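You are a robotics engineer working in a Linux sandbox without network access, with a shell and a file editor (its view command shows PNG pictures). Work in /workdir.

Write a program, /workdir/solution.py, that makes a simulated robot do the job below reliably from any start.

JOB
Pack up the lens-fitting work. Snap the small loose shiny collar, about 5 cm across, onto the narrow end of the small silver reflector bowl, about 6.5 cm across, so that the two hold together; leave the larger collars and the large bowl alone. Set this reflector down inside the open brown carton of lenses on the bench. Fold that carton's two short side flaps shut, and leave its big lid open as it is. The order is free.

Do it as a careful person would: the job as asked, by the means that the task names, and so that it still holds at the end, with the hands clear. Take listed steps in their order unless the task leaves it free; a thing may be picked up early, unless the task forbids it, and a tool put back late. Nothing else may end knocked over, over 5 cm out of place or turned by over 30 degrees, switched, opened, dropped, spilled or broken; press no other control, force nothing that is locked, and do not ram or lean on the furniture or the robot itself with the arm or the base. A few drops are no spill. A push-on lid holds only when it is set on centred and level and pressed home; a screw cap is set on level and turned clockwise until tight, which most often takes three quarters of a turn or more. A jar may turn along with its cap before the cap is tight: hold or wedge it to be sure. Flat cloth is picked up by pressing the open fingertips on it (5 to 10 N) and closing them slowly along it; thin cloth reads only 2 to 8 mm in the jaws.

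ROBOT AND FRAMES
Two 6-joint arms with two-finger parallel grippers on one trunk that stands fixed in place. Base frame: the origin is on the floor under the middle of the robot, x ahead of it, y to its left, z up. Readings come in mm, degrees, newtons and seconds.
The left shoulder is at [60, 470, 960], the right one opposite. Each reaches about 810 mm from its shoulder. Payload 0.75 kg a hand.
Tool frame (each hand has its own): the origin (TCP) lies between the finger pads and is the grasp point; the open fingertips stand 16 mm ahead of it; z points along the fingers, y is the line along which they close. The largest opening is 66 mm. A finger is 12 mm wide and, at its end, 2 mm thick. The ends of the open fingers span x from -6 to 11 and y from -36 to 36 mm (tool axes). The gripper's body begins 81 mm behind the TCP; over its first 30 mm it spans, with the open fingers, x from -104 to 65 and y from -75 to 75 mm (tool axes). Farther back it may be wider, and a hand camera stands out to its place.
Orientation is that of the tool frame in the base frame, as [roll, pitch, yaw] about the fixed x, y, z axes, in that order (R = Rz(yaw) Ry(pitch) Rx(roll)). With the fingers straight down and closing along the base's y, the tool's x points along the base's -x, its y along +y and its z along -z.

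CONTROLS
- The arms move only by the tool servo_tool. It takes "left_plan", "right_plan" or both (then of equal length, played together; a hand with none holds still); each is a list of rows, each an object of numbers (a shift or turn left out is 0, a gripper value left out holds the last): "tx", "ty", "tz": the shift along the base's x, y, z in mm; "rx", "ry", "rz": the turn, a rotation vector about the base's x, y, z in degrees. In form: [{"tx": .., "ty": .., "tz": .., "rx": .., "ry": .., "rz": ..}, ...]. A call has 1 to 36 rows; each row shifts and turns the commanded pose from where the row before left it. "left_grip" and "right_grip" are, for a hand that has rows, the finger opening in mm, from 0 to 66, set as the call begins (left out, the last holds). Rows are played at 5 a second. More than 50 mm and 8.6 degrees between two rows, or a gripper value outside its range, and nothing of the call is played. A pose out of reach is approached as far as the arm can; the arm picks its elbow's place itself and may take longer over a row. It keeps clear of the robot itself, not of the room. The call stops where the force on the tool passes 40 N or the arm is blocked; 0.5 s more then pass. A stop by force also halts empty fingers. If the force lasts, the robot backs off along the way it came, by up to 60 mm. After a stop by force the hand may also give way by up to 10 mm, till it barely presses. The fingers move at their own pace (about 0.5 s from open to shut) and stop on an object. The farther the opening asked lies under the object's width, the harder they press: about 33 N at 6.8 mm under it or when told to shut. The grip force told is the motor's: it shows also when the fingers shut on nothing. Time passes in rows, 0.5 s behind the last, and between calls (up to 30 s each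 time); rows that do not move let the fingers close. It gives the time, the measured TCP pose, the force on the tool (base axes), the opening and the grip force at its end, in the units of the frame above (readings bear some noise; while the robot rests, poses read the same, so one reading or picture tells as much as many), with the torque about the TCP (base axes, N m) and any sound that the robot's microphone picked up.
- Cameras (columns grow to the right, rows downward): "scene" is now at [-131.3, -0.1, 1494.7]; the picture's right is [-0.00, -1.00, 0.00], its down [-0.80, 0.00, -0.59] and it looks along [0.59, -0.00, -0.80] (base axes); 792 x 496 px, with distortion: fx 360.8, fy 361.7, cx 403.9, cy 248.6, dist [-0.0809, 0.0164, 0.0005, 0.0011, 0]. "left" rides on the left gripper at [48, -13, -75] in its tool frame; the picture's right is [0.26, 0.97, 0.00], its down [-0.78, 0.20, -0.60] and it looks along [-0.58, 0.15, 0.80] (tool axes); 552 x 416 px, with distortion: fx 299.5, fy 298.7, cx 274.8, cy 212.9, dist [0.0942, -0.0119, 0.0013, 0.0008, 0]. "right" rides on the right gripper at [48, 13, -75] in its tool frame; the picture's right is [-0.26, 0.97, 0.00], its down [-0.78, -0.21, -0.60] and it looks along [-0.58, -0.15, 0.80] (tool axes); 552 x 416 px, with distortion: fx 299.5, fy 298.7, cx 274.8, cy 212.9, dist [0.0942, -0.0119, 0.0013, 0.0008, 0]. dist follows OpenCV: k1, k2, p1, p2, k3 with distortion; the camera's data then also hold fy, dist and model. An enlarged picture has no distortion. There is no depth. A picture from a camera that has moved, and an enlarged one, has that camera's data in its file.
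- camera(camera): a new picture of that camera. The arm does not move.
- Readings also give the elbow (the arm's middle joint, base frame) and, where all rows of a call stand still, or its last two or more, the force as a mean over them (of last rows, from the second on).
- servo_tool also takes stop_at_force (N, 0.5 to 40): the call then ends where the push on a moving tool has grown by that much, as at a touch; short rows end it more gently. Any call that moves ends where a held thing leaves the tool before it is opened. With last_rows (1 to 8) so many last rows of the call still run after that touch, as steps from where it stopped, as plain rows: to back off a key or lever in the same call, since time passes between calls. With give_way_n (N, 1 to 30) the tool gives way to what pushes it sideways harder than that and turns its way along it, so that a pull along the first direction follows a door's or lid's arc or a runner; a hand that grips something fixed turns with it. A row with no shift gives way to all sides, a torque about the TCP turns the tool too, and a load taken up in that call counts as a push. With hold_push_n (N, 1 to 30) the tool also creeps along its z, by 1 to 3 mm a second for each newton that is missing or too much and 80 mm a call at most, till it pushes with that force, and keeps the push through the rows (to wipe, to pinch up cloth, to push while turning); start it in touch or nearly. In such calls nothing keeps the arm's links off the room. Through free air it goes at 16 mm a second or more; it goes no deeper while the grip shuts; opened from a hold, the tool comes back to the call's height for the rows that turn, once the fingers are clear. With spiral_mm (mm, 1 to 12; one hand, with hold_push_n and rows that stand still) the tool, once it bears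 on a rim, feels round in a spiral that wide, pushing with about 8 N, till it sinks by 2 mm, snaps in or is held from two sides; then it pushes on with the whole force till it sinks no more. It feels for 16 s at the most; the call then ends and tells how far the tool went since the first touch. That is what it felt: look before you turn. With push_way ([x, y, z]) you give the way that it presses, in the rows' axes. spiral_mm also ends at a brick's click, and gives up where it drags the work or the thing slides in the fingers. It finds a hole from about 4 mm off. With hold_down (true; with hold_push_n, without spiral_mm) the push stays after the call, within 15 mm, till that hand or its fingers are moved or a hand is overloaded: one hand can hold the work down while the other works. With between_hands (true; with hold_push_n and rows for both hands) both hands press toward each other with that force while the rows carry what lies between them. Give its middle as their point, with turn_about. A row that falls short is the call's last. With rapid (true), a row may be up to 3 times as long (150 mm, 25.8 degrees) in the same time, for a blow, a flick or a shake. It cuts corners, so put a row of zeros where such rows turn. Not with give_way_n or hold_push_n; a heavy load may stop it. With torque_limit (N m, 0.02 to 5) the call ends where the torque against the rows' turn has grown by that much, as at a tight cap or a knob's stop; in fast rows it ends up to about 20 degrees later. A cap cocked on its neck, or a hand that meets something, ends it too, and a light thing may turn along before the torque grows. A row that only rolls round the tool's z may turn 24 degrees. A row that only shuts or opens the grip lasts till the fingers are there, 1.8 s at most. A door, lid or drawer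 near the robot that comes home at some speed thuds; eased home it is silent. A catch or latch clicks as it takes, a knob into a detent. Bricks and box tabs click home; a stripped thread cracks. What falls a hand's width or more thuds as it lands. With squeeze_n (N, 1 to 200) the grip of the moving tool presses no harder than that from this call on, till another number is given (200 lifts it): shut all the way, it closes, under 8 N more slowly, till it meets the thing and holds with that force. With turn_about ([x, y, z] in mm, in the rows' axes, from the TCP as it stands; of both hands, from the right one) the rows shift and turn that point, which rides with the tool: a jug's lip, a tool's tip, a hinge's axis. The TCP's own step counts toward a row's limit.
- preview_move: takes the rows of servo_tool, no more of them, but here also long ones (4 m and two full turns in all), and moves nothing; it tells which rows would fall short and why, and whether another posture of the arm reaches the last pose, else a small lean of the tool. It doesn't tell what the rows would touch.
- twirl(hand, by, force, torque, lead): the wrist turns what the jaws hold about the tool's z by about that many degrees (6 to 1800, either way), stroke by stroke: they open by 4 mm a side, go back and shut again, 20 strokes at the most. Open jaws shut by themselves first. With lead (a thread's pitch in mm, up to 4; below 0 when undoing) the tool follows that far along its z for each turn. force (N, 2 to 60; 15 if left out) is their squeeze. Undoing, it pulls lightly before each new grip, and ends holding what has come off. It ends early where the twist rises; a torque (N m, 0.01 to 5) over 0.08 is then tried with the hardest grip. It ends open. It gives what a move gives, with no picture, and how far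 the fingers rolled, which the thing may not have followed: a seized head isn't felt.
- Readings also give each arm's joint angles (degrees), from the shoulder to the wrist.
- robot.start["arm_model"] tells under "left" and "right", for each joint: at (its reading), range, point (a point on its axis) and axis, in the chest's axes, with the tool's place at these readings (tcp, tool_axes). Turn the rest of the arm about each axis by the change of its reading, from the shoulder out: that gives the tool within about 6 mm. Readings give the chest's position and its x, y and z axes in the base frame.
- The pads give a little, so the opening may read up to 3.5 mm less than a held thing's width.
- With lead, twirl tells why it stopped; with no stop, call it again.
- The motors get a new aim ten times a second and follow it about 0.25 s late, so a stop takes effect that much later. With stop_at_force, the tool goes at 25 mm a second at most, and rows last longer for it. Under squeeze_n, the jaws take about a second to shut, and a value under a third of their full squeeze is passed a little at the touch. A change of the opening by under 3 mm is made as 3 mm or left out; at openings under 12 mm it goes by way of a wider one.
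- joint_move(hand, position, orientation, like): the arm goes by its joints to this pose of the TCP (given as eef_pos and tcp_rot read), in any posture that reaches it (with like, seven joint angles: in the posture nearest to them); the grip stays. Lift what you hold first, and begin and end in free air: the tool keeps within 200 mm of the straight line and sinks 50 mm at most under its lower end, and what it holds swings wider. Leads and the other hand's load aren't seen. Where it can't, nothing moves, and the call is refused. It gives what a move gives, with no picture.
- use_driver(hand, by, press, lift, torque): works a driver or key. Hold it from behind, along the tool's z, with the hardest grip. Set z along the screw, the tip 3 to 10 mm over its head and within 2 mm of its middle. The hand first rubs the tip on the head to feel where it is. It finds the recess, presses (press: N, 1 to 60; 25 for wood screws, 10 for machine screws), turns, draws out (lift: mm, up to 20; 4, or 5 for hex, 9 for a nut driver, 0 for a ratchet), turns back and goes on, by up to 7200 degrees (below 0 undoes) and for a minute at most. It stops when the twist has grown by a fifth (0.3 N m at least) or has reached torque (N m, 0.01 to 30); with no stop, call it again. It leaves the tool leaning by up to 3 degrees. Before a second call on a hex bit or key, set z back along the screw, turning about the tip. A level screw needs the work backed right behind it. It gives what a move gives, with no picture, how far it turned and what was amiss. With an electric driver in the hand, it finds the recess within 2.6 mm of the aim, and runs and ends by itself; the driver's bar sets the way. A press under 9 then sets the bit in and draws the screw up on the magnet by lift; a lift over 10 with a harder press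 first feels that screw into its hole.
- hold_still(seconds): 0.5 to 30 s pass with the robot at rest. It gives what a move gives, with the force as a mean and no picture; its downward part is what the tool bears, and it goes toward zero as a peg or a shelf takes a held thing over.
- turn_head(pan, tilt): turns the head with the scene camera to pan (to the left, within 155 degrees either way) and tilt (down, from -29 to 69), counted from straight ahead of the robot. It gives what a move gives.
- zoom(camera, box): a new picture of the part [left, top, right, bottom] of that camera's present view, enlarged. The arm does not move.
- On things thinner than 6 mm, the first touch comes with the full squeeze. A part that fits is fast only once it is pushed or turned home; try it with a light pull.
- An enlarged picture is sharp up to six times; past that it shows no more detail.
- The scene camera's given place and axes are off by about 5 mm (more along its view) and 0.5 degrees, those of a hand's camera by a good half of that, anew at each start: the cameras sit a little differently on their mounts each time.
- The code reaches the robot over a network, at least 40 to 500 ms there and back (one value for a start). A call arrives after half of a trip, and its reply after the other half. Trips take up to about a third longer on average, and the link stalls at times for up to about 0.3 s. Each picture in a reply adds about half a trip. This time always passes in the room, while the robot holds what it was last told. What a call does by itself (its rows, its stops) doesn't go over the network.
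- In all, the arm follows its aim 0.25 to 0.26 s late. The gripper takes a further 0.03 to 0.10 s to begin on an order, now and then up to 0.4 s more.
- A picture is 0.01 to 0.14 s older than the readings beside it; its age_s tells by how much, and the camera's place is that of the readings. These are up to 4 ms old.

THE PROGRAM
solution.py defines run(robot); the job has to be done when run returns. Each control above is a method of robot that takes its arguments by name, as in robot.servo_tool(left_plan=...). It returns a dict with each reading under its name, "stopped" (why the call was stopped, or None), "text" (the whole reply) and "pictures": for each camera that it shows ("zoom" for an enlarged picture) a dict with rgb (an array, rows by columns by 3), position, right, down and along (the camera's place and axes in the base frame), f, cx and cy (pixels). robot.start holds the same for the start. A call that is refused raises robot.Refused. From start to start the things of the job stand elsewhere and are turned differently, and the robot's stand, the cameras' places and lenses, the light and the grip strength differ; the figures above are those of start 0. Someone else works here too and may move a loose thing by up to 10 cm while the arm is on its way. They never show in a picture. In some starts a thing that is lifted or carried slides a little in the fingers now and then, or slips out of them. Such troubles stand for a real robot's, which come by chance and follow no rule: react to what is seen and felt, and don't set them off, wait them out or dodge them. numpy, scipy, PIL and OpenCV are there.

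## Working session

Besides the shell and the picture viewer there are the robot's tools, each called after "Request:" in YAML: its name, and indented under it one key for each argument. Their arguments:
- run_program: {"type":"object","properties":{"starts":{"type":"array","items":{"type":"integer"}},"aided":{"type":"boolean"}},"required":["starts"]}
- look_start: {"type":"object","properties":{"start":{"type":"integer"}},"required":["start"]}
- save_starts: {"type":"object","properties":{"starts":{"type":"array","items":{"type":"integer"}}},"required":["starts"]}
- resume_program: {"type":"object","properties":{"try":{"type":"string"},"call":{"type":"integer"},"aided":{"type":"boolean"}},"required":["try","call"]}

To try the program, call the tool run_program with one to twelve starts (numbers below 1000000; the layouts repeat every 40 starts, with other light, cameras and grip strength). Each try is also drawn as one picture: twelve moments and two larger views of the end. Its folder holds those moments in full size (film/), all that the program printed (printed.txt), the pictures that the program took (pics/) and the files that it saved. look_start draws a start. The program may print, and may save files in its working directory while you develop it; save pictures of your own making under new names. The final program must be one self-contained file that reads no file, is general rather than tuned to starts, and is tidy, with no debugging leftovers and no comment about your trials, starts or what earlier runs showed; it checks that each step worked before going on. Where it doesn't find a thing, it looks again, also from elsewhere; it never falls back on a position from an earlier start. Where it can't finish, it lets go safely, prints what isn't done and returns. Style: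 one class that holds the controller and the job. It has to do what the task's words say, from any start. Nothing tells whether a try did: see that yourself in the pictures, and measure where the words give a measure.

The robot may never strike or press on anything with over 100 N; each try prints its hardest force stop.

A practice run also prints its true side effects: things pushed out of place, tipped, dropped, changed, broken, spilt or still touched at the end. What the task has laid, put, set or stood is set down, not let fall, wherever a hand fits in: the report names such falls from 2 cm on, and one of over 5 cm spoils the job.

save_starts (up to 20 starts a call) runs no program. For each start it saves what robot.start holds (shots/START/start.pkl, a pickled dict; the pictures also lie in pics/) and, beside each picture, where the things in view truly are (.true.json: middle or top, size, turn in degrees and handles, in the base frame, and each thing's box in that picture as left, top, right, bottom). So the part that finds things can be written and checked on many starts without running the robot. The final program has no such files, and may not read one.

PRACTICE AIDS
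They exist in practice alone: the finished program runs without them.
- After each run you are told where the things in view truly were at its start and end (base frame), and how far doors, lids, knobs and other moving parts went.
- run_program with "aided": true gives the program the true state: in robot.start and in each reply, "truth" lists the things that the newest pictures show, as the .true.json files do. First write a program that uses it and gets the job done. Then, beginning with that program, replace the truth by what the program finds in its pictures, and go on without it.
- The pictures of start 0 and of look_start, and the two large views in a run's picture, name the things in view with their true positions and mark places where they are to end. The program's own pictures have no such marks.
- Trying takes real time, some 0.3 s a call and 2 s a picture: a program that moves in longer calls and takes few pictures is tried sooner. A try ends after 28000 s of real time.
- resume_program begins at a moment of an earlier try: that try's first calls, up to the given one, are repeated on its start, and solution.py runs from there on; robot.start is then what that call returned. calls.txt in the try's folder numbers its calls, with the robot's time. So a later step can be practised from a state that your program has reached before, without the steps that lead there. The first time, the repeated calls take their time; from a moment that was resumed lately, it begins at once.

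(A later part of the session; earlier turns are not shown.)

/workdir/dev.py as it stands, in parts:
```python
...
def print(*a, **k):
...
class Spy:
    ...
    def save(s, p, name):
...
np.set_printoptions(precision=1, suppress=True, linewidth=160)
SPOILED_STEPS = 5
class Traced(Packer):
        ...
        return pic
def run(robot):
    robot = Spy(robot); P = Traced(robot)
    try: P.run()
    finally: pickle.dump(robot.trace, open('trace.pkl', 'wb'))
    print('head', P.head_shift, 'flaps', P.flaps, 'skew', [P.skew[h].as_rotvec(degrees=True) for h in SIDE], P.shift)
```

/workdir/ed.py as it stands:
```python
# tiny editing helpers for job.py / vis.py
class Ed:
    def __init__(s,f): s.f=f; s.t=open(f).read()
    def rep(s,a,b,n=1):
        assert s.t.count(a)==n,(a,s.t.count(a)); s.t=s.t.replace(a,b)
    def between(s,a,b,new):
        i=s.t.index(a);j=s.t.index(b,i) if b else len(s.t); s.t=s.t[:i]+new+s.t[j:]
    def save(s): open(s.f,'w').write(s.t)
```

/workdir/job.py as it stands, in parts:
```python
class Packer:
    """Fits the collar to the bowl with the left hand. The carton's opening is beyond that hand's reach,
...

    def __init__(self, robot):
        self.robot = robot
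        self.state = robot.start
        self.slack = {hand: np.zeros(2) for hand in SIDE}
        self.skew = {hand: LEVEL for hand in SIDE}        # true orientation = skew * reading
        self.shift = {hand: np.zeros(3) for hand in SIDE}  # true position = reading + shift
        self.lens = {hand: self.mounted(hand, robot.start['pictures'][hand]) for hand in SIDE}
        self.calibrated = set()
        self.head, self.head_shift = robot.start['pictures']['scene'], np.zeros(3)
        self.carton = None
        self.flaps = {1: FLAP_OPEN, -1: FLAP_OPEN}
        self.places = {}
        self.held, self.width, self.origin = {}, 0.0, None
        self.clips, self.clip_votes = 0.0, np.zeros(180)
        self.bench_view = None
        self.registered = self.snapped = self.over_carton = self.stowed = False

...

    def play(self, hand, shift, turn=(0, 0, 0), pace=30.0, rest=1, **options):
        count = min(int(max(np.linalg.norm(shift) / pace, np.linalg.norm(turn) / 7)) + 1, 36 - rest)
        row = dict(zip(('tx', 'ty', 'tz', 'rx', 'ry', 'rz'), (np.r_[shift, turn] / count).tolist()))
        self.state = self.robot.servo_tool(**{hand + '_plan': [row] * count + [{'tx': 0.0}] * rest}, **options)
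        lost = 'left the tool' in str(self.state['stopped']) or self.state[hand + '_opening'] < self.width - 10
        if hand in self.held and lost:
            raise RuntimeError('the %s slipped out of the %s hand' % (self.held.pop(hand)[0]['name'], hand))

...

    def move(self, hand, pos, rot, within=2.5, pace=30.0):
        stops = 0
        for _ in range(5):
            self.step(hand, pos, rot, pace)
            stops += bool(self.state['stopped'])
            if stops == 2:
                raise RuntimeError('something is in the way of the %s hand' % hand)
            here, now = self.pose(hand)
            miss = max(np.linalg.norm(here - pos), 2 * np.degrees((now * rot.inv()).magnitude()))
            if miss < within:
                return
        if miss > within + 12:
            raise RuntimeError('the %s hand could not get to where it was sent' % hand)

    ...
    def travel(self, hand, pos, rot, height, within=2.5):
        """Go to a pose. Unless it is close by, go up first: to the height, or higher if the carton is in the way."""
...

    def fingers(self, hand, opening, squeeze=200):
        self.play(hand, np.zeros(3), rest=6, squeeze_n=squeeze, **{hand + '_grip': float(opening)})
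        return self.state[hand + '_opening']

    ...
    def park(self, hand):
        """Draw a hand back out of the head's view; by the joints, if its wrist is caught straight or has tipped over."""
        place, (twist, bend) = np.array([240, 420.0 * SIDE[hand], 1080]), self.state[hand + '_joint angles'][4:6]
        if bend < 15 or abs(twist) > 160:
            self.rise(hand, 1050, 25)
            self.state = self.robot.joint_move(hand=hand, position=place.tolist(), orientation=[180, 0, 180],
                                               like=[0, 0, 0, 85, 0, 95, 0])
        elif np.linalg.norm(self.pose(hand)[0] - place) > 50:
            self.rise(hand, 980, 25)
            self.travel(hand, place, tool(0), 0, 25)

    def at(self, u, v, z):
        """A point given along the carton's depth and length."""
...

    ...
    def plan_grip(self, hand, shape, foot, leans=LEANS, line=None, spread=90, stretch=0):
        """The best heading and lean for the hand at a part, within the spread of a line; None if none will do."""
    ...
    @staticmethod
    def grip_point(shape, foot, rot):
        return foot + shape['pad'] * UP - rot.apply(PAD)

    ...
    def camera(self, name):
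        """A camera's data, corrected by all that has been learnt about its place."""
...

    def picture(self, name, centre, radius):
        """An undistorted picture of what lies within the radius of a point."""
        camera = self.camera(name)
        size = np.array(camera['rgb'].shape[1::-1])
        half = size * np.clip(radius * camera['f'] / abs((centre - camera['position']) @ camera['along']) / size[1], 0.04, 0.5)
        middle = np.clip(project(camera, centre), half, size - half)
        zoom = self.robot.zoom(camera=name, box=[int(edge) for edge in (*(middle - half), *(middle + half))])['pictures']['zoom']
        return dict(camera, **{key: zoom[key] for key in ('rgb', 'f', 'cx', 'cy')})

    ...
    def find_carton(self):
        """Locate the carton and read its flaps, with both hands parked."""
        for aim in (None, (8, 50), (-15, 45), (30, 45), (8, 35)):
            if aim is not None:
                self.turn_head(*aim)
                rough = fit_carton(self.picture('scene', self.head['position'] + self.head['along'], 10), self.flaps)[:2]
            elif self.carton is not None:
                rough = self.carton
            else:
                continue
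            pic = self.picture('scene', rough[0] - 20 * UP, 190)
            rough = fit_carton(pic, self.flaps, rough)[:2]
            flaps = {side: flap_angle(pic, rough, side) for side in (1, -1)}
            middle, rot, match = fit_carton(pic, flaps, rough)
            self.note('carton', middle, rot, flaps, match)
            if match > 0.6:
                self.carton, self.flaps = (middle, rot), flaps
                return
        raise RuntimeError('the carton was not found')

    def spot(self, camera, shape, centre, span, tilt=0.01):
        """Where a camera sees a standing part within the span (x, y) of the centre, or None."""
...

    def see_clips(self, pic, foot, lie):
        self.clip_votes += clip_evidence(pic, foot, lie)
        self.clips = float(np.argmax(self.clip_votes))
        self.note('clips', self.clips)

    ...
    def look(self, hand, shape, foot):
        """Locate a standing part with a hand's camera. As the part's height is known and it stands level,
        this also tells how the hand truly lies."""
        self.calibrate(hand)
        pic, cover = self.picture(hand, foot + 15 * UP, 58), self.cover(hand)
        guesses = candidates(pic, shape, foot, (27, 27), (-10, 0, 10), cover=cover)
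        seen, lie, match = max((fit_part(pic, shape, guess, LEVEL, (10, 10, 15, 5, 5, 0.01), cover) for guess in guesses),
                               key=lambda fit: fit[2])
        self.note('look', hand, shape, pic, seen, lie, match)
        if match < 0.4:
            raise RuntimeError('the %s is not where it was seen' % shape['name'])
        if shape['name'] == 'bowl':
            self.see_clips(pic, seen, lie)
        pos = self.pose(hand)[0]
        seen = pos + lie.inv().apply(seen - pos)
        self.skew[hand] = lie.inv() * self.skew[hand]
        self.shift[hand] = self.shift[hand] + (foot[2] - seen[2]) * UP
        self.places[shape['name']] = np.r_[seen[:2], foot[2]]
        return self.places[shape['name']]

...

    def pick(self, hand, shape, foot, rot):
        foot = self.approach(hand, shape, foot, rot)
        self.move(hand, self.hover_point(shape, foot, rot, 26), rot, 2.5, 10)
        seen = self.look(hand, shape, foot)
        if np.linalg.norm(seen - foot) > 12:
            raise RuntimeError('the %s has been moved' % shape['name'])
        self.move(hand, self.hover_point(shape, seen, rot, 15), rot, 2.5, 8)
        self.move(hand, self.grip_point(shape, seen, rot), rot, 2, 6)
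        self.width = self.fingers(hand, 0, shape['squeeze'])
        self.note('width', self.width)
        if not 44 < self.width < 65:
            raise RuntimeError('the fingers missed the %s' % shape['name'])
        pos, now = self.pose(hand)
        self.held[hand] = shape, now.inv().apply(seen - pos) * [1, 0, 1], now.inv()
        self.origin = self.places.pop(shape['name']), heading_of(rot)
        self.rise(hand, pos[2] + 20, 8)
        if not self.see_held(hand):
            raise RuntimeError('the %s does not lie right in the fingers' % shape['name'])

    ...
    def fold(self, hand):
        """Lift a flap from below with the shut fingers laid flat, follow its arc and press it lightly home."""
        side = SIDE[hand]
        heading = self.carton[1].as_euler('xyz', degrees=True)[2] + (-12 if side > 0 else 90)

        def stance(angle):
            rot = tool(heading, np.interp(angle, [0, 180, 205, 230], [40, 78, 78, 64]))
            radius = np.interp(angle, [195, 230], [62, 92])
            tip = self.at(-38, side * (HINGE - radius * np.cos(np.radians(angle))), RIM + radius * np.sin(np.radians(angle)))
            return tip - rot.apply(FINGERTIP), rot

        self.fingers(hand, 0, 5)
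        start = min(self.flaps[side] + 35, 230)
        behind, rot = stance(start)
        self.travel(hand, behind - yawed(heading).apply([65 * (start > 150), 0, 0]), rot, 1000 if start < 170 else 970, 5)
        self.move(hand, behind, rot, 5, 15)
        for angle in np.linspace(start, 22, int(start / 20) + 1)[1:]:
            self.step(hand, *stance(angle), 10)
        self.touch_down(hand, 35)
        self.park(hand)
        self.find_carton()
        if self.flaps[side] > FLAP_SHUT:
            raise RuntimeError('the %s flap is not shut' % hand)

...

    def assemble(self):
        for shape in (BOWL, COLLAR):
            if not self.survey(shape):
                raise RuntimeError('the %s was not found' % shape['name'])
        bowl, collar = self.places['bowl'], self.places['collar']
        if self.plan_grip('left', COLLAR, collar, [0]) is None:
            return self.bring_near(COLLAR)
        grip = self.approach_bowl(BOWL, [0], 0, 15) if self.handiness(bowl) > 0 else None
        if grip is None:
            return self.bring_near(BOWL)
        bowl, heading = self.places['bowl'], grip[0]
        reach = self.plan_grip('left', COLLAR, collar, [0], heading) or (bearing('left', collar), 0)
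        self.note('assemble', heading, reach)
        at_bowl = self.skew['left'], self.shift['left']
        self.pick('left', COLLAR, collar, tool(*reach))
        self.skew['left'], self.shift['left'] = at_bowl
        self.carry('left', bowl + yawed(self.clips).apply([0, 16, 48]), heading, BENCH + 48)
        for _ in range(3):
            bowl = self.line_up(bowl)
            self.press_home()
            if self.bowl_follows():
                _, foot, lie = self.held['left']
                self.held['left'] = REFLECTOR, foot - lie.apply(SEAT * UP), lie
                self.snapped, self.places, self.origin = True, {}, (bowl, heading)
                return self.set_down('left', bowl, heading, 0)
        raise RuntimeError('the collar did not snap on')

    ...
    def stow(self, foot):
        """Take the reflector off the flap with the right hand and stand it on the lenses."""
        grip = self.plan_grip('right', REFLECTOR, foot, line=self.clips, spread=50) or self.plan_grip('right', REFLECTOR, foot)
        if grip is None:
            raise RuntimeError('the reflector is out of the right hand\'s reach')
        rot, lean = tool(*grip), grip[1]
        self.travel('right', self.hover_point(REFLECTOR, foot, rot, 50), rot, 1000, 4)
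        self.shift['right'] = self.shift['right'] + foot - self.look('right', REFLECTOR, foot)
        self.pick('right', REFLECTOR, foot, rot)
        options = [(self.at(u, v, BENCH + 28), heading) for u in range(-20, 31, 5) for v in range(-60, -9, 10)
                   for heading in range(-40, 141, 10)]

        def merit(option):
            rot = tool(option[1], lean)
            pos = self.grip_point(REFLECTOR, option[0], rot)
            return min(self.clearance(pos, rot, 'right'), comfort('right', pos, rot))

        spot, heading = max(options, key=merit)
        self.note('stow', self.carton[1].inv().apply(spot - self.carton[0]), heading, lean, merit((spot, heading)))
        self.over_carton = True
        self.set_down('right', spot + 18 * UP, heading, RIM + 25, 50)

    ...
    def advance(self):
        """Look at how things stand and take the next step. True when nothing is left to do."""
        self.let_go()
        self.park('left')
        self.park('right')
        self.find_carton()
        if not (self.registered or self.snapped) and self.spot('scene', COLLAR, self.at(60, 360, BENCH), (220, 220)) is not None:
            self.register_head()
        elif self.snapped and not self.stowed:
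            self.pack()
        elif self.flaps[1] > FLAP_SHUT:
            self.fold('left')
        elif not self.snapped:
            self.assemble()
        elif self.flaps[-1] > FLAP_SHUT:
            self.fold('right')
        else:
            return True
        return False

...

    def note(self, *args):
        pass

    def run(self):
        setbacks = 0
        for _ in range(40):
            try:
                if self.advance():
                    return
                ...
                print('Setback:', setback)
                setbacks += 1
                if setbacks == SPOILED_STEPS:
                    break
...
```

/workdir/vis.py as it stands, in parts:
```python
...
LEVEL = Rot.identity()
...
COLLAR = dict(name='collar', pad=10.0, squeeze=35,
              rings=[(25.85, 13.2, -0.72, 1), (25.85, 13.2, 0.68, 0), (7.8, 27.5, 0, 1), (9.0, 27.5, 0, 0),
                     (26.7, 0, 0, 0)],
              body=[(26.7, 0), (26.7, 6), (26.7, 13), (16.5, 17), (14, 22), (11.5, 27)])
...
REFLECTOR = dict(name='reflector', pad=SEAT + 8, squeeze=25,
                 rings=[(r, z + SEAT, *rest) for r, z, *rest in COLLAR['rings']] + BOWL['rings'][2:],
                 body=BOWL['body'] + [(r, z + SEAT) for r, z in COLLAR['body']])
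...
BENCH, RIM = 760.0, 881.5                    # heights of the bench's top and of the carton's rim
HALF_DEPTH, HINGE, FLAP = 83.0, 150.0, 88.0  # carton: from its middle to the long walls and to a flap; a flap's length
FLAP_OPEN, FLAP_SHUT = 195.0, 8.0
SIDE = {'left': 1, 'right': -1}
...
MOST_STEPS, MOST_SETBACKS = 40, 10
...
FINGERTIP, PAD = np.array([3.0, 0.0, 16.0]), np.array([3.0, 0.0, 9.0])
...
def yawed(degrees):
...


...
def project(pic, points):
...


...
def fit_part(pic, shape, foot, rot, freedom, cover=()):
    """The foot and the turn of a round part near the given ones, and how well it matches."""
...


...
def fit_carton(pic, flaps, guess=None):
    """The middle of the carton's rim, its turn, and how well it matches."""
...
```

```bash
cd /workdir && cat > e2.py <<'EOF'
from ed import Ed
j=Ed('job.py')
j.rep('''"""Draw a hand back out of the head's view; by the joints, if its wrist is caught straight or has tipped over."""''',
      '''"""Draw a hand back out of the head's view; by the joints, if its wrist is straight or has tipped over."""''')
j.rep('''        half = size * np.clip(radius * camera['f'] / abs((centre - camera['position']) @ camera['along']) / size[1], 0.04, 0.5)
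        middle = np.clip(project(camera, centre), half, size - half)
        zoom = self.robot.zoom(camera=name, box=[int(edge) for edge in (*(middle - half), *(middle + half))])['pictures']['zoom']
''','''        depth = abs((centre - camera['position']) @ camera['along'])
        half = size * np.clip(radius * camera['f'] / depth / size[1], 0.04, 0.5)
        middle = np.clip(project(camera, centre), half, size - half)
        box = [int(edge) for edge in (*(middle - half), *(middle + half))]
        zoom = self.robot.zoom(camera=name, box=box)['pictures']['zoom']
''')
j.rep('''                rough = fit_carton(self.picture('scene', self.head['position'] + self.head['along'], 10), self.flaps)[:2]
''','''                whole = self.picture('scene', self.head['position'] + self.head['along'], np.inf)
                rough = fit_carton(whole, self.flaps)[:2]
''')
j.rep('''        seen, lie, match = max((fit_part(pic, shape, guess, LEVEL, (10, 10, 15, 5, 5, 0.01), cover) for guess in guesses),
                               key=lambda fit: fit[2])
''','''        fits = [fit_part(pic, shape, guess, LEVEL, (10, 10, 15, 5, 5, 0.01), cover) for guess in guesses]
        seen, lie, match = max(fits, key=lambda fit: fit[2])
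''')
j.rep('''            radius = np.interp(angle, [195, 230], [62, 92])
            tip = self.at(-38, side * (HINGE - radius * np.cos(np.radians(angle))), RIM + radius * np.sin(np.radians(angle)))
            return tip - rot.apply(FINGERTIP), rot
''','''            radius, arc = np.interp(angle, [195, 230], [62, 92]), np.radians(angle)
            tip = self.at(-38, side * (HINGE - radius * np.cos(arc)), RIM + radius * np.sin(arc))
            return tip - rot.apply(FINGERTIP), rot
''')
j.rep('''        self.travel(hand, behind - yawed(heading).apply([65 * (start > 150), 0, 0]), rot, 1000 if start < 170 else 970, 5)
''','''        run_up = yawed(heading).apply([65 if start > 150 else 0, 0, 0])
        self.travel(hand, behind - run_up, rot, 1000 if start < 170 else 970, 5)
''')
j.rep('''        grip = self.plan_grip('right', REFLECTOR, foot, line=self.clips, spread=50) or self.plan_grip('right', REFLECTOR, foot)
''','''        grip = (self.plan_grip('right', REFLECTOR, foot, line=self.clips, spread=50)
                or self.plan_grip('right', REFLECTOR, foot))
''')
j.rep('''        if not (self.registered or self.snapped) and self.spot('scene', COLLAR, self.at(60, 360, BENCH), (220, 220)) is not None:
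''','''        beside = self.at(60, 360, BENCH)
        if not (self.registered or self.snapped) and self.spot('scene', COLLAR, beside, (220, 220)) is not None:
''')
j.rep("raise RuntimeError('the reflector is out of the right hand\\'s reach')", 'raise RuntimeError("the reflector is out of the right hand\'s reach")')
j.rep('for _ in range(40):','for _ in range(MOST_STEPS):')
j.rep('setbacks == SPOILED_STEPS','setbacks == MOST_SETBACKS')
# docstrings
j.rep('''    def play(self, hand, shift, turn=(0, 0, 0), pace=30.0, rest=1, **options):
''','''    def play(self, hand, shift, turn=(0, 0, 0), pace=30.0, rest=1, **options):
        """Shift and turn a hand at a pace in mm a row, rest for some rows, and check that it still has its load."""
''')
j.rep('''    def move(self, hand, pos, rot, within=2.5, pace=30.0):
''','''    def move(self, hand, pos, rot, within=2.5, pace=30.0):
        """Step toward a pose till the soft arm is there."""
''')
j.rep('''    def fingers(self, hand, opening, squeeze=200):
''','''    def fingers(self, hand, opening, squeeze=200):
        """Set the fingers; gives the opening that they came to."""
''')
j.rep('''    def see_clips(self, pic, foot, lie):
''','''    def see_clips(self, pic, foot, lie):
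        """Add a picture's evidence on the heading of the bowl's clips."""
''')
j.rep('''    def pick(self, hand, shape, foot, rot):
''','''    def pick(self, hand, shape, foot, rot):
        """Close in on a part by sight, grip it, lift it a little and see how it lies in the fingers."""
''')
j.rep('''    def assemble(self):
''','''    def assemble(self):
        """Snap the collar onto the bowl, or first move the one that the left hand cannot work on upright."""
''')
j.rep('''    def grip_point(shape, foot, rot):
''','''    def grip_point(shape, foot, rot):
''')
j.rep('''        self.carton = None
        self.flaps = {1: FLAP_OPEN, -1: FLAP_OPEN}
        self.places = {}
        self.held, self.width, self.origin = {}, 0.0, None
        self.clips, self.clip_votes = 0.0, np.zeros(180)
''','''        self.carton = None                                 # the middle of its rim, and its turn
        self.flaps = {1: FLAP_OPEN, -1: FLAP_OPEN}
        self.places = {}                                   # the feet of the parts that stand free
        self.held = {}                                     # a part's shape, foot and turn in the tool's frame
        self.width, self.origin = 0.0, None                # of the held part: the grip, and where it was taken
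        self.clips, self.clip_votes = 0.0, np.zeros(180)   # the heading of the line through the bowl's clips
''')
j.rep('''        self.skew = {hand: LEVEL for hand in SIDE}        # true''','''        self.skew = {hand: LEVEL for hand in SIDE}         # true''')
j.save()
d=Ed('dev.py')
d.rep('SPOILED_STEPS = 5','MOST_SETBACKS = 5')
d.save()
EOF
python3 e2.py && cat > build.py <<'EOF'
# builds the final solution.py from vis.py + job.py (no dev hooks)
import re,ast,sys
t=open('vis.py').read()+open('job.py').read()
t=t.replace('''    def note(self, *args):
        pass

''','')
t=''.join(l for l in t.splitlines(True) if not re.match(r'\s*self\.note\(',l))
t+='''

def run(robot):
    Packer(robot).run()
'''
assert 'note' not in t
tree=ast.parse(t)
for f in ast.walk(tree):
    if isinstance(f,ast.FunctionDef):
        st={n.id for n in ast.walk(f) if isinstance(n,ast.Name) and isinstance(n.ctx,ast.Store)}|{a.arg for a in f.args.args}
        ld={n.id for n in ast.walk(f) if isinstance(n,ast.Name) and isinstance(n.ctx,ast.Load)}
        un=st-ld-{'_','self'}
        if un: print('unused in',f.name,un)
names=[n.name for n in ast.walk(tree) if isinstance(n,ast.FunctionDef)]+[x.id for n in tree.body if isinstance(n,ast.Assign) for x in ast.walk(n) if isinstance(x,ast.Name) and x.id.isupper()]
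for n in set(names):
    if len(re.findall(r'\b'+n+r'\b',t))<2 and n!='__init__': print('unused name',n)
for i,l in enumerate(t.split('\n')):
    if len(l)>120: print('long',i+1)
open(sys.argv[1] if len(sys.argv)>1 else 'solution.py','w').write(t)
print(len(t.split('\n')),'lines')
EOF
python3 build.py && python3 - <<'EOF'
import importlib.util,numpy as np
def load(f):
    s=importlib.util.spec_from_loader('m',loader=None);m=importlib.util.module_from_spec(s);exec(f,m.__dict__);return m
a=load(open('/workdir/solution.py').read());b=load(open('/workdir/vis_v2.py').read()+open('/workdir/job_v2.py').read())
k=lambda H:sorted(map(tuple,np.round(H,5)))
print(k(a.HAND_SHAPE)==k(b.HAND_SHAPE))
EOF
sed -n 1,110p solution.py
```

```text
998 lines
True
"""Snap the small collar onto the small reflector bowl, set it in the lens carton and fold the carton's side flaps.

Things are found by fitting edge models of them to enlarged, undistorted pictures. Lengths are in mm and angles in
degrees. A part's foot is the middle of its underside; a side is +1 for the left and -1 for the right.
"""
import numpy as np
from scipy.ndimage import gaussian_filter, map_coordinates, maximum_filter
from scipy.spatial.transform import Rotation as Rot

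UP = np.array([0.0, 0.0, 1.0])
LEVEL = Rot.identity()

# Round parts, measured from their foot. The fingers take them at the height of the pad, with the squeeze in N.
# A ring is (radius, height, offset of a rolled edge's outline, sign): the sign is +1 where it gets brighter outward,
# -1 where darker and 0 where that depends on what it mirrors. The body's discs (radius, height) hide what is behind.
BOWL = dict(name='bowl', pad=16.0, squeeze=7,
            rings=[(23.1, 24.1, -1.55, 1), (23.1, 24.1, 1.3, 0), (34.8, 1.7, 0, -1), (32.7, 2.0, 0, 1)],
            body=[(32, 6), (30.5, 12), (28, 18), (25.5, 24)])
BOWL_BY_CLIPS = dict(BOWL, pad=27.0, squeeze=15)
COLLAR = dict(name='collar', pad=10.0, squeeze=35,
              rings=[(25.85, 13.2, -0.72, 1), (25.85, 13.2, 0.68, 0), (7.8, 27.5, 0, 1), (9.0, 27.5, 0, 0),
                     (26.7, 0, 0, 0)],
              body=[(26.7, 0), (26.7, 6), (26.7, 13), (16.5, 17), (14, 22), (11.5, 27)])
SEAT = 25.5  # of the collar's foot on the bowl
REFLECTOR = dict(name='reflector', pad=SEAT + 8, squeeze=25,
                 rings=[(r, z + SEAT, *rest) for r, z, *rest in COLLAR['rings']] + BOWL['rings'][2:],
                 body=BOWL['body'] + [(r, z + SEAT) for r, z in COLLAR['body']])
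PACKED = dict(REFLECTOR, rings=REFLECTOR['rings'][:1] + [(*ring[:3], 0) for ring in REFLECTOR['rings'][1:]])
CLIP_RADIUS, CLIP_WIDTH, CLIP_TOP = 28.3, 6.0, 32.5

BENCH, RIM = 760.0, 881.5                    # heights of the bench's top and of the carton's rim
HALF_DEPTH, HINGE, FLAP = 83.0, 150.0, 88.0  # carton: from its middle to the long walls and to a flap; a flap's length
FLAP_OPEN, FLAP_SHUT = 195.0, 8.0

SIDE = {'left': 1, 'right': -1}
SHOULDER = {hand: np.array([60.0, 470.0 * side, 960.0]) for hand, side in SIDE.items()}
UPPER_ARM, FOREARM, WRIST_TO_TCP = 306.0, 300.0, 200.0
JOINT_PLAY = np.radians([2.2, 0.8])  # what friction swallows when shoulder or elbow reverse
OPEN = 66.0
LEANS = range(0, 46, 5)
MOST_STEPS, MOST_SETBACKS = 40, 10

# The gripper, in its tool frame.
FINGERTIP, PAD = np.array([3.0, 0.0, 16.0]), np.array([3.0, 0.0, 9.0])
FINGER_OUTLINE = np.array([(10.4, 37.6, 6), (8.5, 33, 16), (-1.6, 33, 16), (-5.6, 34, 6)])
HAND_SHAPE = np.array(
    [(x * half, y * (OPEN / 2 + thick), z)
     for z, half, thick in np.linspace((16, 7, 3), (-44, 27, 27), 7) for x in (-1, 0, 1) for y in (-1, 1)]
    + [(x, y, z) for x in (-34, 0, 34) for y in (-75, -50, 0, 50, 75) for z in (-81, -111)]
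    + [(x, y, z) for x, z in ((54, -62), (65, -73), (-92, -97), (-104, -125)) for y in (-23, 23)])


# ---- geometry

def unit(vectors):
    return vectors / np.linalg.norm(vectors, axis=-1, keepdims=True)


def yawed(degrees):
    return Rot.from_euler('z', degrees, degrees=True)


def grid(*axes):
    return np.stack(np.meshgrid(*axes, indexing='ij'), -1)


def tool(heading, lean=0.0):
    """Fingers down, leaning toward the heading, with the hand's camera on the underside."""
    return Rot.from_euler('ZY', [heading, 180 - lean], degrees=True)


def heading_of(rot):
    across = rot.apply([0, 1, 0])
    return np.degrees(np.arctan2(-across[0], across[1]))


def bearing(hand, point):
    """The heading from a hand's shoulder to a point."""
    return np.degrees(np.arctan2(*(point - SHOULDER[hand])[1::-1]))


def off_line(heading, line):
    """The angle between a heading and a line that runs both ways."""
    return (heading - line + 90) % 180 - 90


def posture(hand, pos, rot):
    """The upper arm's lift and the elbow's bend, the elbow's place and the wrist's, for a pose of the tool."""
    wrist = pos - rot.apply([0, 0, WRIST_TO_TCP])
    reach = wrist - SHOULDER[hand]
    span = min(np.linalg.norm(reach), UPPER_ARM + FOREARM - 1)
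    lift = (np.arctan2(reach[2], np.hypot(*reach[:2]))
            + np.arccos((UPPER_ARM ** 2 + span ** 2 - FOREARM ** 2) / (2 * UPPER_ARM * span)))
    bend = -np.arccos((span ** 2 - UPPER_ARM ** 2 - FOREARM ** 2) / (2 * UPPER_ARM * FOREARM))
    elbow = SHOULDER[hand] + UPPER_ARM * (unit(reach * [1, 1, 0]) * np.cos(lift) + UP * np.sin(lift))
    return np.array([lift, bend]), elbow, wrist


def comfort(hand, pos, rot):
    """Positive where the arm is neither stretched nor cramped and its wrist is well bent."""
    _, elbow, wrist = posture(hand, pos, rot)
    span = np.linalg.norm(wrist - SHOULDER[hand])
    wrist_bend = np.degrees(np.arccos(unit(wrist - elbow) @ rot.apply(UP)))
    twist = abs((heading_of(rot) - bearing(hand, wrist) + 180) % 360 - 180)
    return min(575 - span, span - 240, 2 * (wrist_bend - 22), 2 * (135 - twist))


def within_reach(hand, pos, rot):
    """The position, drawn in toward the shoulder where the arm would have to stretch for it."""
    reach = pos - rot.apply([0, 0, WRIST_TO_TCP]) - SHOULDER[hand]
```

```bash
cd /workdir && python3 - <<'EOF'
import pickle,glob,numpy as np
S=set()
for f in sorted(glob.glob('shots/*/start.pkl')):
    s=pickle.load(open(f,'rb'))
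    S.add((tuple(np.round(s['chest position'])),tuple(np.round(s['arm_model']['left'][0]['point'] if isinstance(s['arm_model']['left'],list) else [0]))))
print(len(glob.glob('shots/*/start.pkl')),S)
EOF
cp solution.py final1.py
```

```text
40 {((np.float64(-0.0), np.float64(-0.0), np.float64(960.0)), (np.int64(0),))}
```

Request:
run_program:
  starts: [144,146,148,149,150,151,152,154,156,157,159,120]

```text
start 144: the program ran to its end; ended at 449 s after 321 calls; force stops 0; side effects: none; picture: runs/031_start144/film.png
truly, at the start (base frame, mm): reflector bowl middle [642.0, 321.0, 776.0], turned 18.0 degrees; lens carton top [462.0, -68.0, 764.0], turned -90.0 degrees; right dust flap middle [428.0, -255.0, 870.0], turned to 196.1 degrees (shut 0.0, open 190.0); left dust flap middle [495.0, 121.0, 869.0], turned to 193.4 degrees (shut 0.0, open 190.0); lens carton lid middle [330.0, -44.0, 819.0], turned to 232.2 degrees (shut 0.0, open 190.0); tuck flap middle [263.0, -33.0, 754.0], turned to 38.0 degrees (shut 0.0, open 100.0); lens carton middle [462.0, -67.0, 820.0], turned -100.0 degrees; tissue paper middle [434.0, -49.0, 786.0], its own corners [[410.0, -20.0, 779.0], [407.0, -75.0, 792.0], [457.0, -77.0, 796.0], [460.0, -22.0, 780.0]], 100% lying open; tissue paper middle [470.0, -110.0, 793.0], its own corners [[427.0, -94.0, 793.0], [444.0, -148.0, 792.0], [512.0, -125.0, 791.0], [495.0, -72.0, 793.0]], 100% lying open; tissue paper middle [470.0, -160.0, 790.0], its own corners [[425.0, -136.0, 798.0], [431.0, -182.0, 770.0], [515.0, -185.0, 785.0], [509.0, -129.0, 788.0]], 92% lying open; tissue paper middle [473.0, -166.0, 794.0], its own corners [[437.0, -136.0, 799.0], [430.0, -187.0, 788.0], [509.0, -192.0, 778.0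], [516.0, -145.0, 800.0]], 94% lying open; tissue paper middle [487.0, -24.0, 786.0], its own corners [[444.0, 13.0, 784.0], [438.0, -47.0, 800.0], [531.0, -63.0, 790.0], [538.0, 1.0, 785.0]], 96% lying open; tissue paper middle [494.0, -26.0, 790.0], its own corners [[489.0, 25.0, 788.0], [442.0, -23.0, 790.0], [500.0, -75.0, 793.0], [546.0, -29.0, 785.0]], 99% lying open; tissue paper middle [488.0, -20.0, 782.0], its own corners [[432.0, -7.0, 778.0], [463.0, -66.0, 799.0], [545.0, -35.0, 784.0], [514.0, 29.0, 774.0]], 99% lying open; lens middle [511.0, -101.0, 790.0], turned -21.0 degrees; lens middle [511.0, -104.0, 787.0], turned -67.0 degrees
truly, at the end (base frame, mm): reflector bowl middle [480.0, -104.0, 809.0], turned -148.0 degrees; right dust flap middle [446.0, -169.0, 882.0], turned to -0.0 degrees (shut 0.0, open 190.0); left dust flap middle [482.0, 42.0, 880.0], turned to -0.0 degrees (shut 0.0, open 190.0); right direction switch middle [504.0, -418.0, 1143.0], slid to -0.0 (shut 0.0, open 10.0); electric screwdriver middle [526.0, -405.0, 1085.0], turned -60.0 degrees; right start lever middle [538.0, -426.0, 1057.0], turned to -0.0 degrees (shut 0.0, open 4.0); right torque collar middle [525.0, -405.0, 971.0], turned to 60.0 degrees (shut 0.0, open 200.0); right driver bit middle [525.0, -405.0, 917.0], turned to -0.0 degrees (shut 0.0, open 360.0); tissue paper middle [464.0, -315.0, 762.0], its own corners [[424.0, -296.0, 762.0], [445.0, -355.0, 762.0], [503.0, -333.0, 762.0], [482.0, -275.0, 762.0]], 100% lying open; tissue paper middle [510.0, 256.0, 762.0], its own corners [[501.0, 253.0, 764.0], [506.0, 247.0, 760.0], [519.0, 259.0, 760.0], [513.0, 265.0, 760.0]], 100% lying open
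truly, parts that move: right dust flap turns from 0 (shut) to 190 (open) degrees: 196.1 at the start, -0 to 197.5 on the way, -0 at the end; left dust flap turns from 0 (shut) to 190 (open) degrees: 193.4 at the start, -0 to 193.4 on the way, -0 at the end; lens carton lid turns from 0 (shut) to 190 (open) degrees: 232.2 at the start, 232.2 to 233.9 on the way, 233.9 at the end; tuck flap turns from 0 (shut) to 100 (open) degrees: 38 at the start, 38 to 38 on the way, 38 at the end; right direction switch slides from 0 (shut) to 10 (open) mm: -0 at the start, -0 to -0 on the way, -0 at the end; right torque collar turns from 0 (shut) to 200 (open) degrees: 60 at the start, 60 to 60 on the way, 60 at the end; right driver bit turns from 0 (shut) to 360 (open) degrees: -0 at the start, -0 to -0 on the way, -0 at the end; right start lever turns from 0 (shut) to 4 (open) degrees: -0 at the start, -0 to -0 on the way, -0 at the end
Setback: the bowl is not where it was seen

start 146: the program ran to its end; ended at 589 s after 366 calls; force stops 0; side effects: none; picture: runs/031_start146/film.png
truly, at the start (base frame, mm): reflector bowl middle [652.0, 361.0, 776.0], turned -1.0 degrees; lens carton top [462.0, -68.0, 764.0], turned -90.0 degrees; right dust flap middle [428.0, -255.0, 870.0], turned to 196.1 degrees (shut 0.0, open 190.0); left dust flap middle [495.0, 121.0, 869.0], turned to 193.4 degrees (shut 0.0, open 190.0); lens carton lid middle [330.0, -44.0, 819.0], turned to 232.2 degrees (shut 0.0, open 190.0); tuck flap middle [263.0, -33.0, 754.0], turned to 38.0 degrees (shut 0.0, open 100.0); lens carton middle [462.0, -68.0, 820.0], turned -100.0 degrees; tissue paper middle [434.0, -50.0, 786.0], its own corners [[410.0, -20.0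, 779.0], [407.0, -75.0, 792.0], [457.0, -77.0, 796.0], [460.0, -22.0, 780.0]], 100% lying open; lens middle [465.0, -94.0, 792.0], turned -88.0 degrees; tissue paper middle [470.0, -110.0, 793.0], its own corners [[427.0, -94.0, 793.0], [444.0, -148.0, 792.0], [512.0, -126.0, 791.0], [495.0, -72.0, 793.0]], 100% lying open; tissue paper middle [470.0, -160.0, 790.0], its own corners [[425.0, -136.0, 798.0], [431.0, -182.0, 770.0], [515.0, -185.0, 785.0], [509.0, -129.0, 788.0]], 92% lying open; tissue paper middle [473.0, -166.0, 794.0], its own corners [[437.0, -136.0, 799.0], [430.0, -187.0, 788.0], [509.0, -192.0, 778.0], [516.0, -146.0, 800.0]], 94% lying open; lens middle [511.0, -101.0, 790.0], turned -21.0 degrees; tissue paper middle [487.0, -25.0, 786.0], its own corners [[444.0, 13.0, 784.0], [438.0, -47.0, 800.0], [531.0, -63.0, 790.0], [538.0, 1.0, 785.0]], 96% lying open; tissue paper middle [494.0, -26.0, 790.0], its own corners [[489.0, 25.0, 788.0], [442.0, -23.0, 790.0], [500.0, -75.0, 793.0], [546.0, -30.0, 785.0]], 99% lying open; lens middle [511.0, -104.0, 787.0], turned -67.0 degrees
truly, at the end (base frame, mm): reflector bowl middle [491.0, -97.0, 809.0], turned -175.0 degrees; right dust flap middle [445.0, -162.0, 881.0], turned to -0.0 degrees (shut 0.0, open 190.0); left dust flap middle [483.0, 48.0, 880.0], turned to -0.0 degrees (shut 0.0, open 190.0); right direction switch middle [504.0, -418.0, 1143.0], slid to -0.0 (shut 0.0, open 10.0); electric screwdriver middle [526.0, -405.0, 1085.0], turned -60.0 degrees; right start lever middle [538.0, -426.0, 1057.0], turned to -0.0 degrees (shut 0.0, open 4.0); right torque collar middle [525.0, -405.0, 971.0], turned to 60.0 degrees (shut 0.0, open 200.0); right driver bit middle [524.0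, -405.0, 917.0], turned to -0.0 degrees (shut 0.0, open 360.0); tissue paper middle [463.0, -315.0, 762.0], its own corners [[424.0, -296.0, 762.0], [445.0, -355.0, 762.0], [503.0, -333.0, 762.0], [482.0, -275.0, 762.0]], 100% lying open; tissue paper middle [510.0, 256.0, 762.0], its own corners [[501.0, 253.0, 764.0], [506.0, 247.0, 760.0], [519.0, 258.0, 760.0], [513.0, 265.0, 760.0]], 100% lying open
truly, parts that move: right dust flap turns from 0 (shut) to 190 (open) degrees: 196.1 at the start, -0 to 199.8 on the way, -0 at the end; left dust flap turns from 0 (shut) to 190 (open) degrees: 193.4 at the start, -0 to 193.4 on the way, -0 at the end; lens carton lid turns from 0 (shut) to 190 (open) degrees: 232.2 at the start, 232.2 to 234.3 on the way, 234.3 at the end; tuck flap turns from 0 (shut) to 100 (open) degrees: 38 at the start, 38 to 38 on the way, 38 at the end; right direction switch slides from 0 (shut) to 10 (open) mm: -0 at the start, -0 to -0 on the way, -0 at the end; right torque collar turns from 0 (shut) to 200 (open) degrees: 60 at the start, 60 to 60 on the way, 60 at the end; right driver bit turns from 0 (shut) to 360 (open) degrees: -0 at the start, -0 to -0 on the way, -0 at the end; right start lever turns from 0 (shut) to 4 (open) degrees: -0 at the start, -0 to -0 on the way, -0 at the end

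start 148: the program ran to its end; ended at 439 s after 324 calls; force stops 0; side effects: none; picture: runs/031_start148/film.png
truly, at the start (base frame, mm): reflector bowl middle [589.0, 266.0, 776.0], turned 152.0 degrees; lens carton top [462.0, -68.0, 764.0], turned -90.0 degrees; right dust flap middle [428.0, -255.0, 870.0], turned to 196.1 degrees (shut 0.0, open 190.0); left dust flap middle [495.0, 121.0, 869.0], turned to 193.4 degrees (shut 0.0, open 190.0); lens carton lid middle [330.0, -44.0, 819.0], turned to 232.2 degrees (shut 0.0, open 190.0); reflector collar middle [460.0, 260.0, 774.0], turned -90.0 degrees; lens middle [405.0, -134.0, 790.0], turned -83.0 degrees; tuck flap middle [263.0, -33.0, 754.0], turned to 38.0 degrees (shut 0.0, open 100.0); lens carton middle [462.0, -67.0, 820.0], turned -100.0 degrees; tissue paper middle [434.0, -49.0, 786.0], its own corners [[410.0, -20.0, 779.0], [407.0, -75.0, 792.0], [457.0, -77.0, 796.0], [460.0, -22.0, 780.0]], 100% lying open; lens middle [465.0, -94.0, 792.0], turned -88.0 degrees; lens middle [465.0, -95.0, 789.0], turned -33.0 degrees; tissue paper middle [470.0, -110.0, 793.0], its own corners [[427.0, -94.0, 793.0], [444.0, -148.0, 792.0], [512.0, -125.0, 791.0], [495.0, -72.0, 793.0]], 100% lying open; lens middle [463.0, -96.0, 787.0], turned -14.0 degrees; lens middle [463.0, -96.0, 784.0], turned -63.0 degrees; tissue paper middle [510.0, 256.0, 762.0], its own corners [[501.0, 253.0, 764.0], [506.0, 247.0, 760.0], [519.0, 259.0, 760.0], [513.0, 265.0, 760.0]], 100% lying open
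truly, at the end (base frame, mm): reflector bowl middle [481.0, -95.0, 809.0], turned 6.0 degrees; lens carton top [462.0, -63.0, 764.0], turned -89.0 degrees; right dust flap middle [444.0, -168.0, 882.0], turned to -0.0 degrees (shut 0.0, open 190.0); left dust flap middle [478.0, 43.0, 880.0], turned to -0.0 degrees (shut 0.0, open 190.0); right direction switch middle [504.0, -418.0, 1143.0], slid to -0.0 (shut 0.0, open 10.0); electric screwdriver middle [526.0, -405.0, 1085.0], turned -60.0 degrees; right start lever middle [538.0, -426.0, 1057.0], turned to -0.0 degrees (shut 0.0, open 4.0); right torque collar middle [525.0, -405.0, 971.0], turned to 60.0 degrees (shut 0.0, open 200.0); right driver bit middle [525.0, -405.0, 917.0], turned to -0.0 degrees (shut 0.0, open 360.0); tissue paper middle [464.0, -315.0, 762.0], its own corners [[424.0, -296.0, 762.0], [445.0, -355.0, 762.0], [503.0, -333.0, 762.0], [482.0, -275.0, 762.0]], 100% lying open
truly, parts that move: right dust flap turns from 0 (shut) to 190 (open) degrees: 196.1 at the start, -0 to 197.4 on the way, -0 at the end; left dust flap turns from 0 (shut) to 190 (open) degrees: 193.4 at the start, -0 to 193.4 on the way, -0 at the end; lens carton lid turns from 0 (shut) to 190 (open) degrees: 232.2 at the start, 232.2 to 233.8 on the way, 233.8 at the end; tuck flap turns from 0 (shut) to 100 (open) degrees: 38 at the start, 38 to 38 on the way, 38 at the end; right direction switch slides from 0 (shut) to 10 (open) mm: -0 at the start, -0 to -0 on the way, -0 at the end; right torque collar turns from 0 (shut) to 200 (open) degrees: 60 at the start, 60 to 60 on the way, 60 at the end; right driver bit turns from 0 (shut) to 360 (open) degrees: -0 at the start, -0 to -0 on the way, -0 at the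 end; right start lever turns from 0 (shut) to 4 (open) degrees: -0 at the start, -0 to -0 on the way, -0 at the end

start 149: the program ran to its end; ended at 475 s after 336 calls; force stops 0; side effects: none; picture: runs/031_start149/film.png
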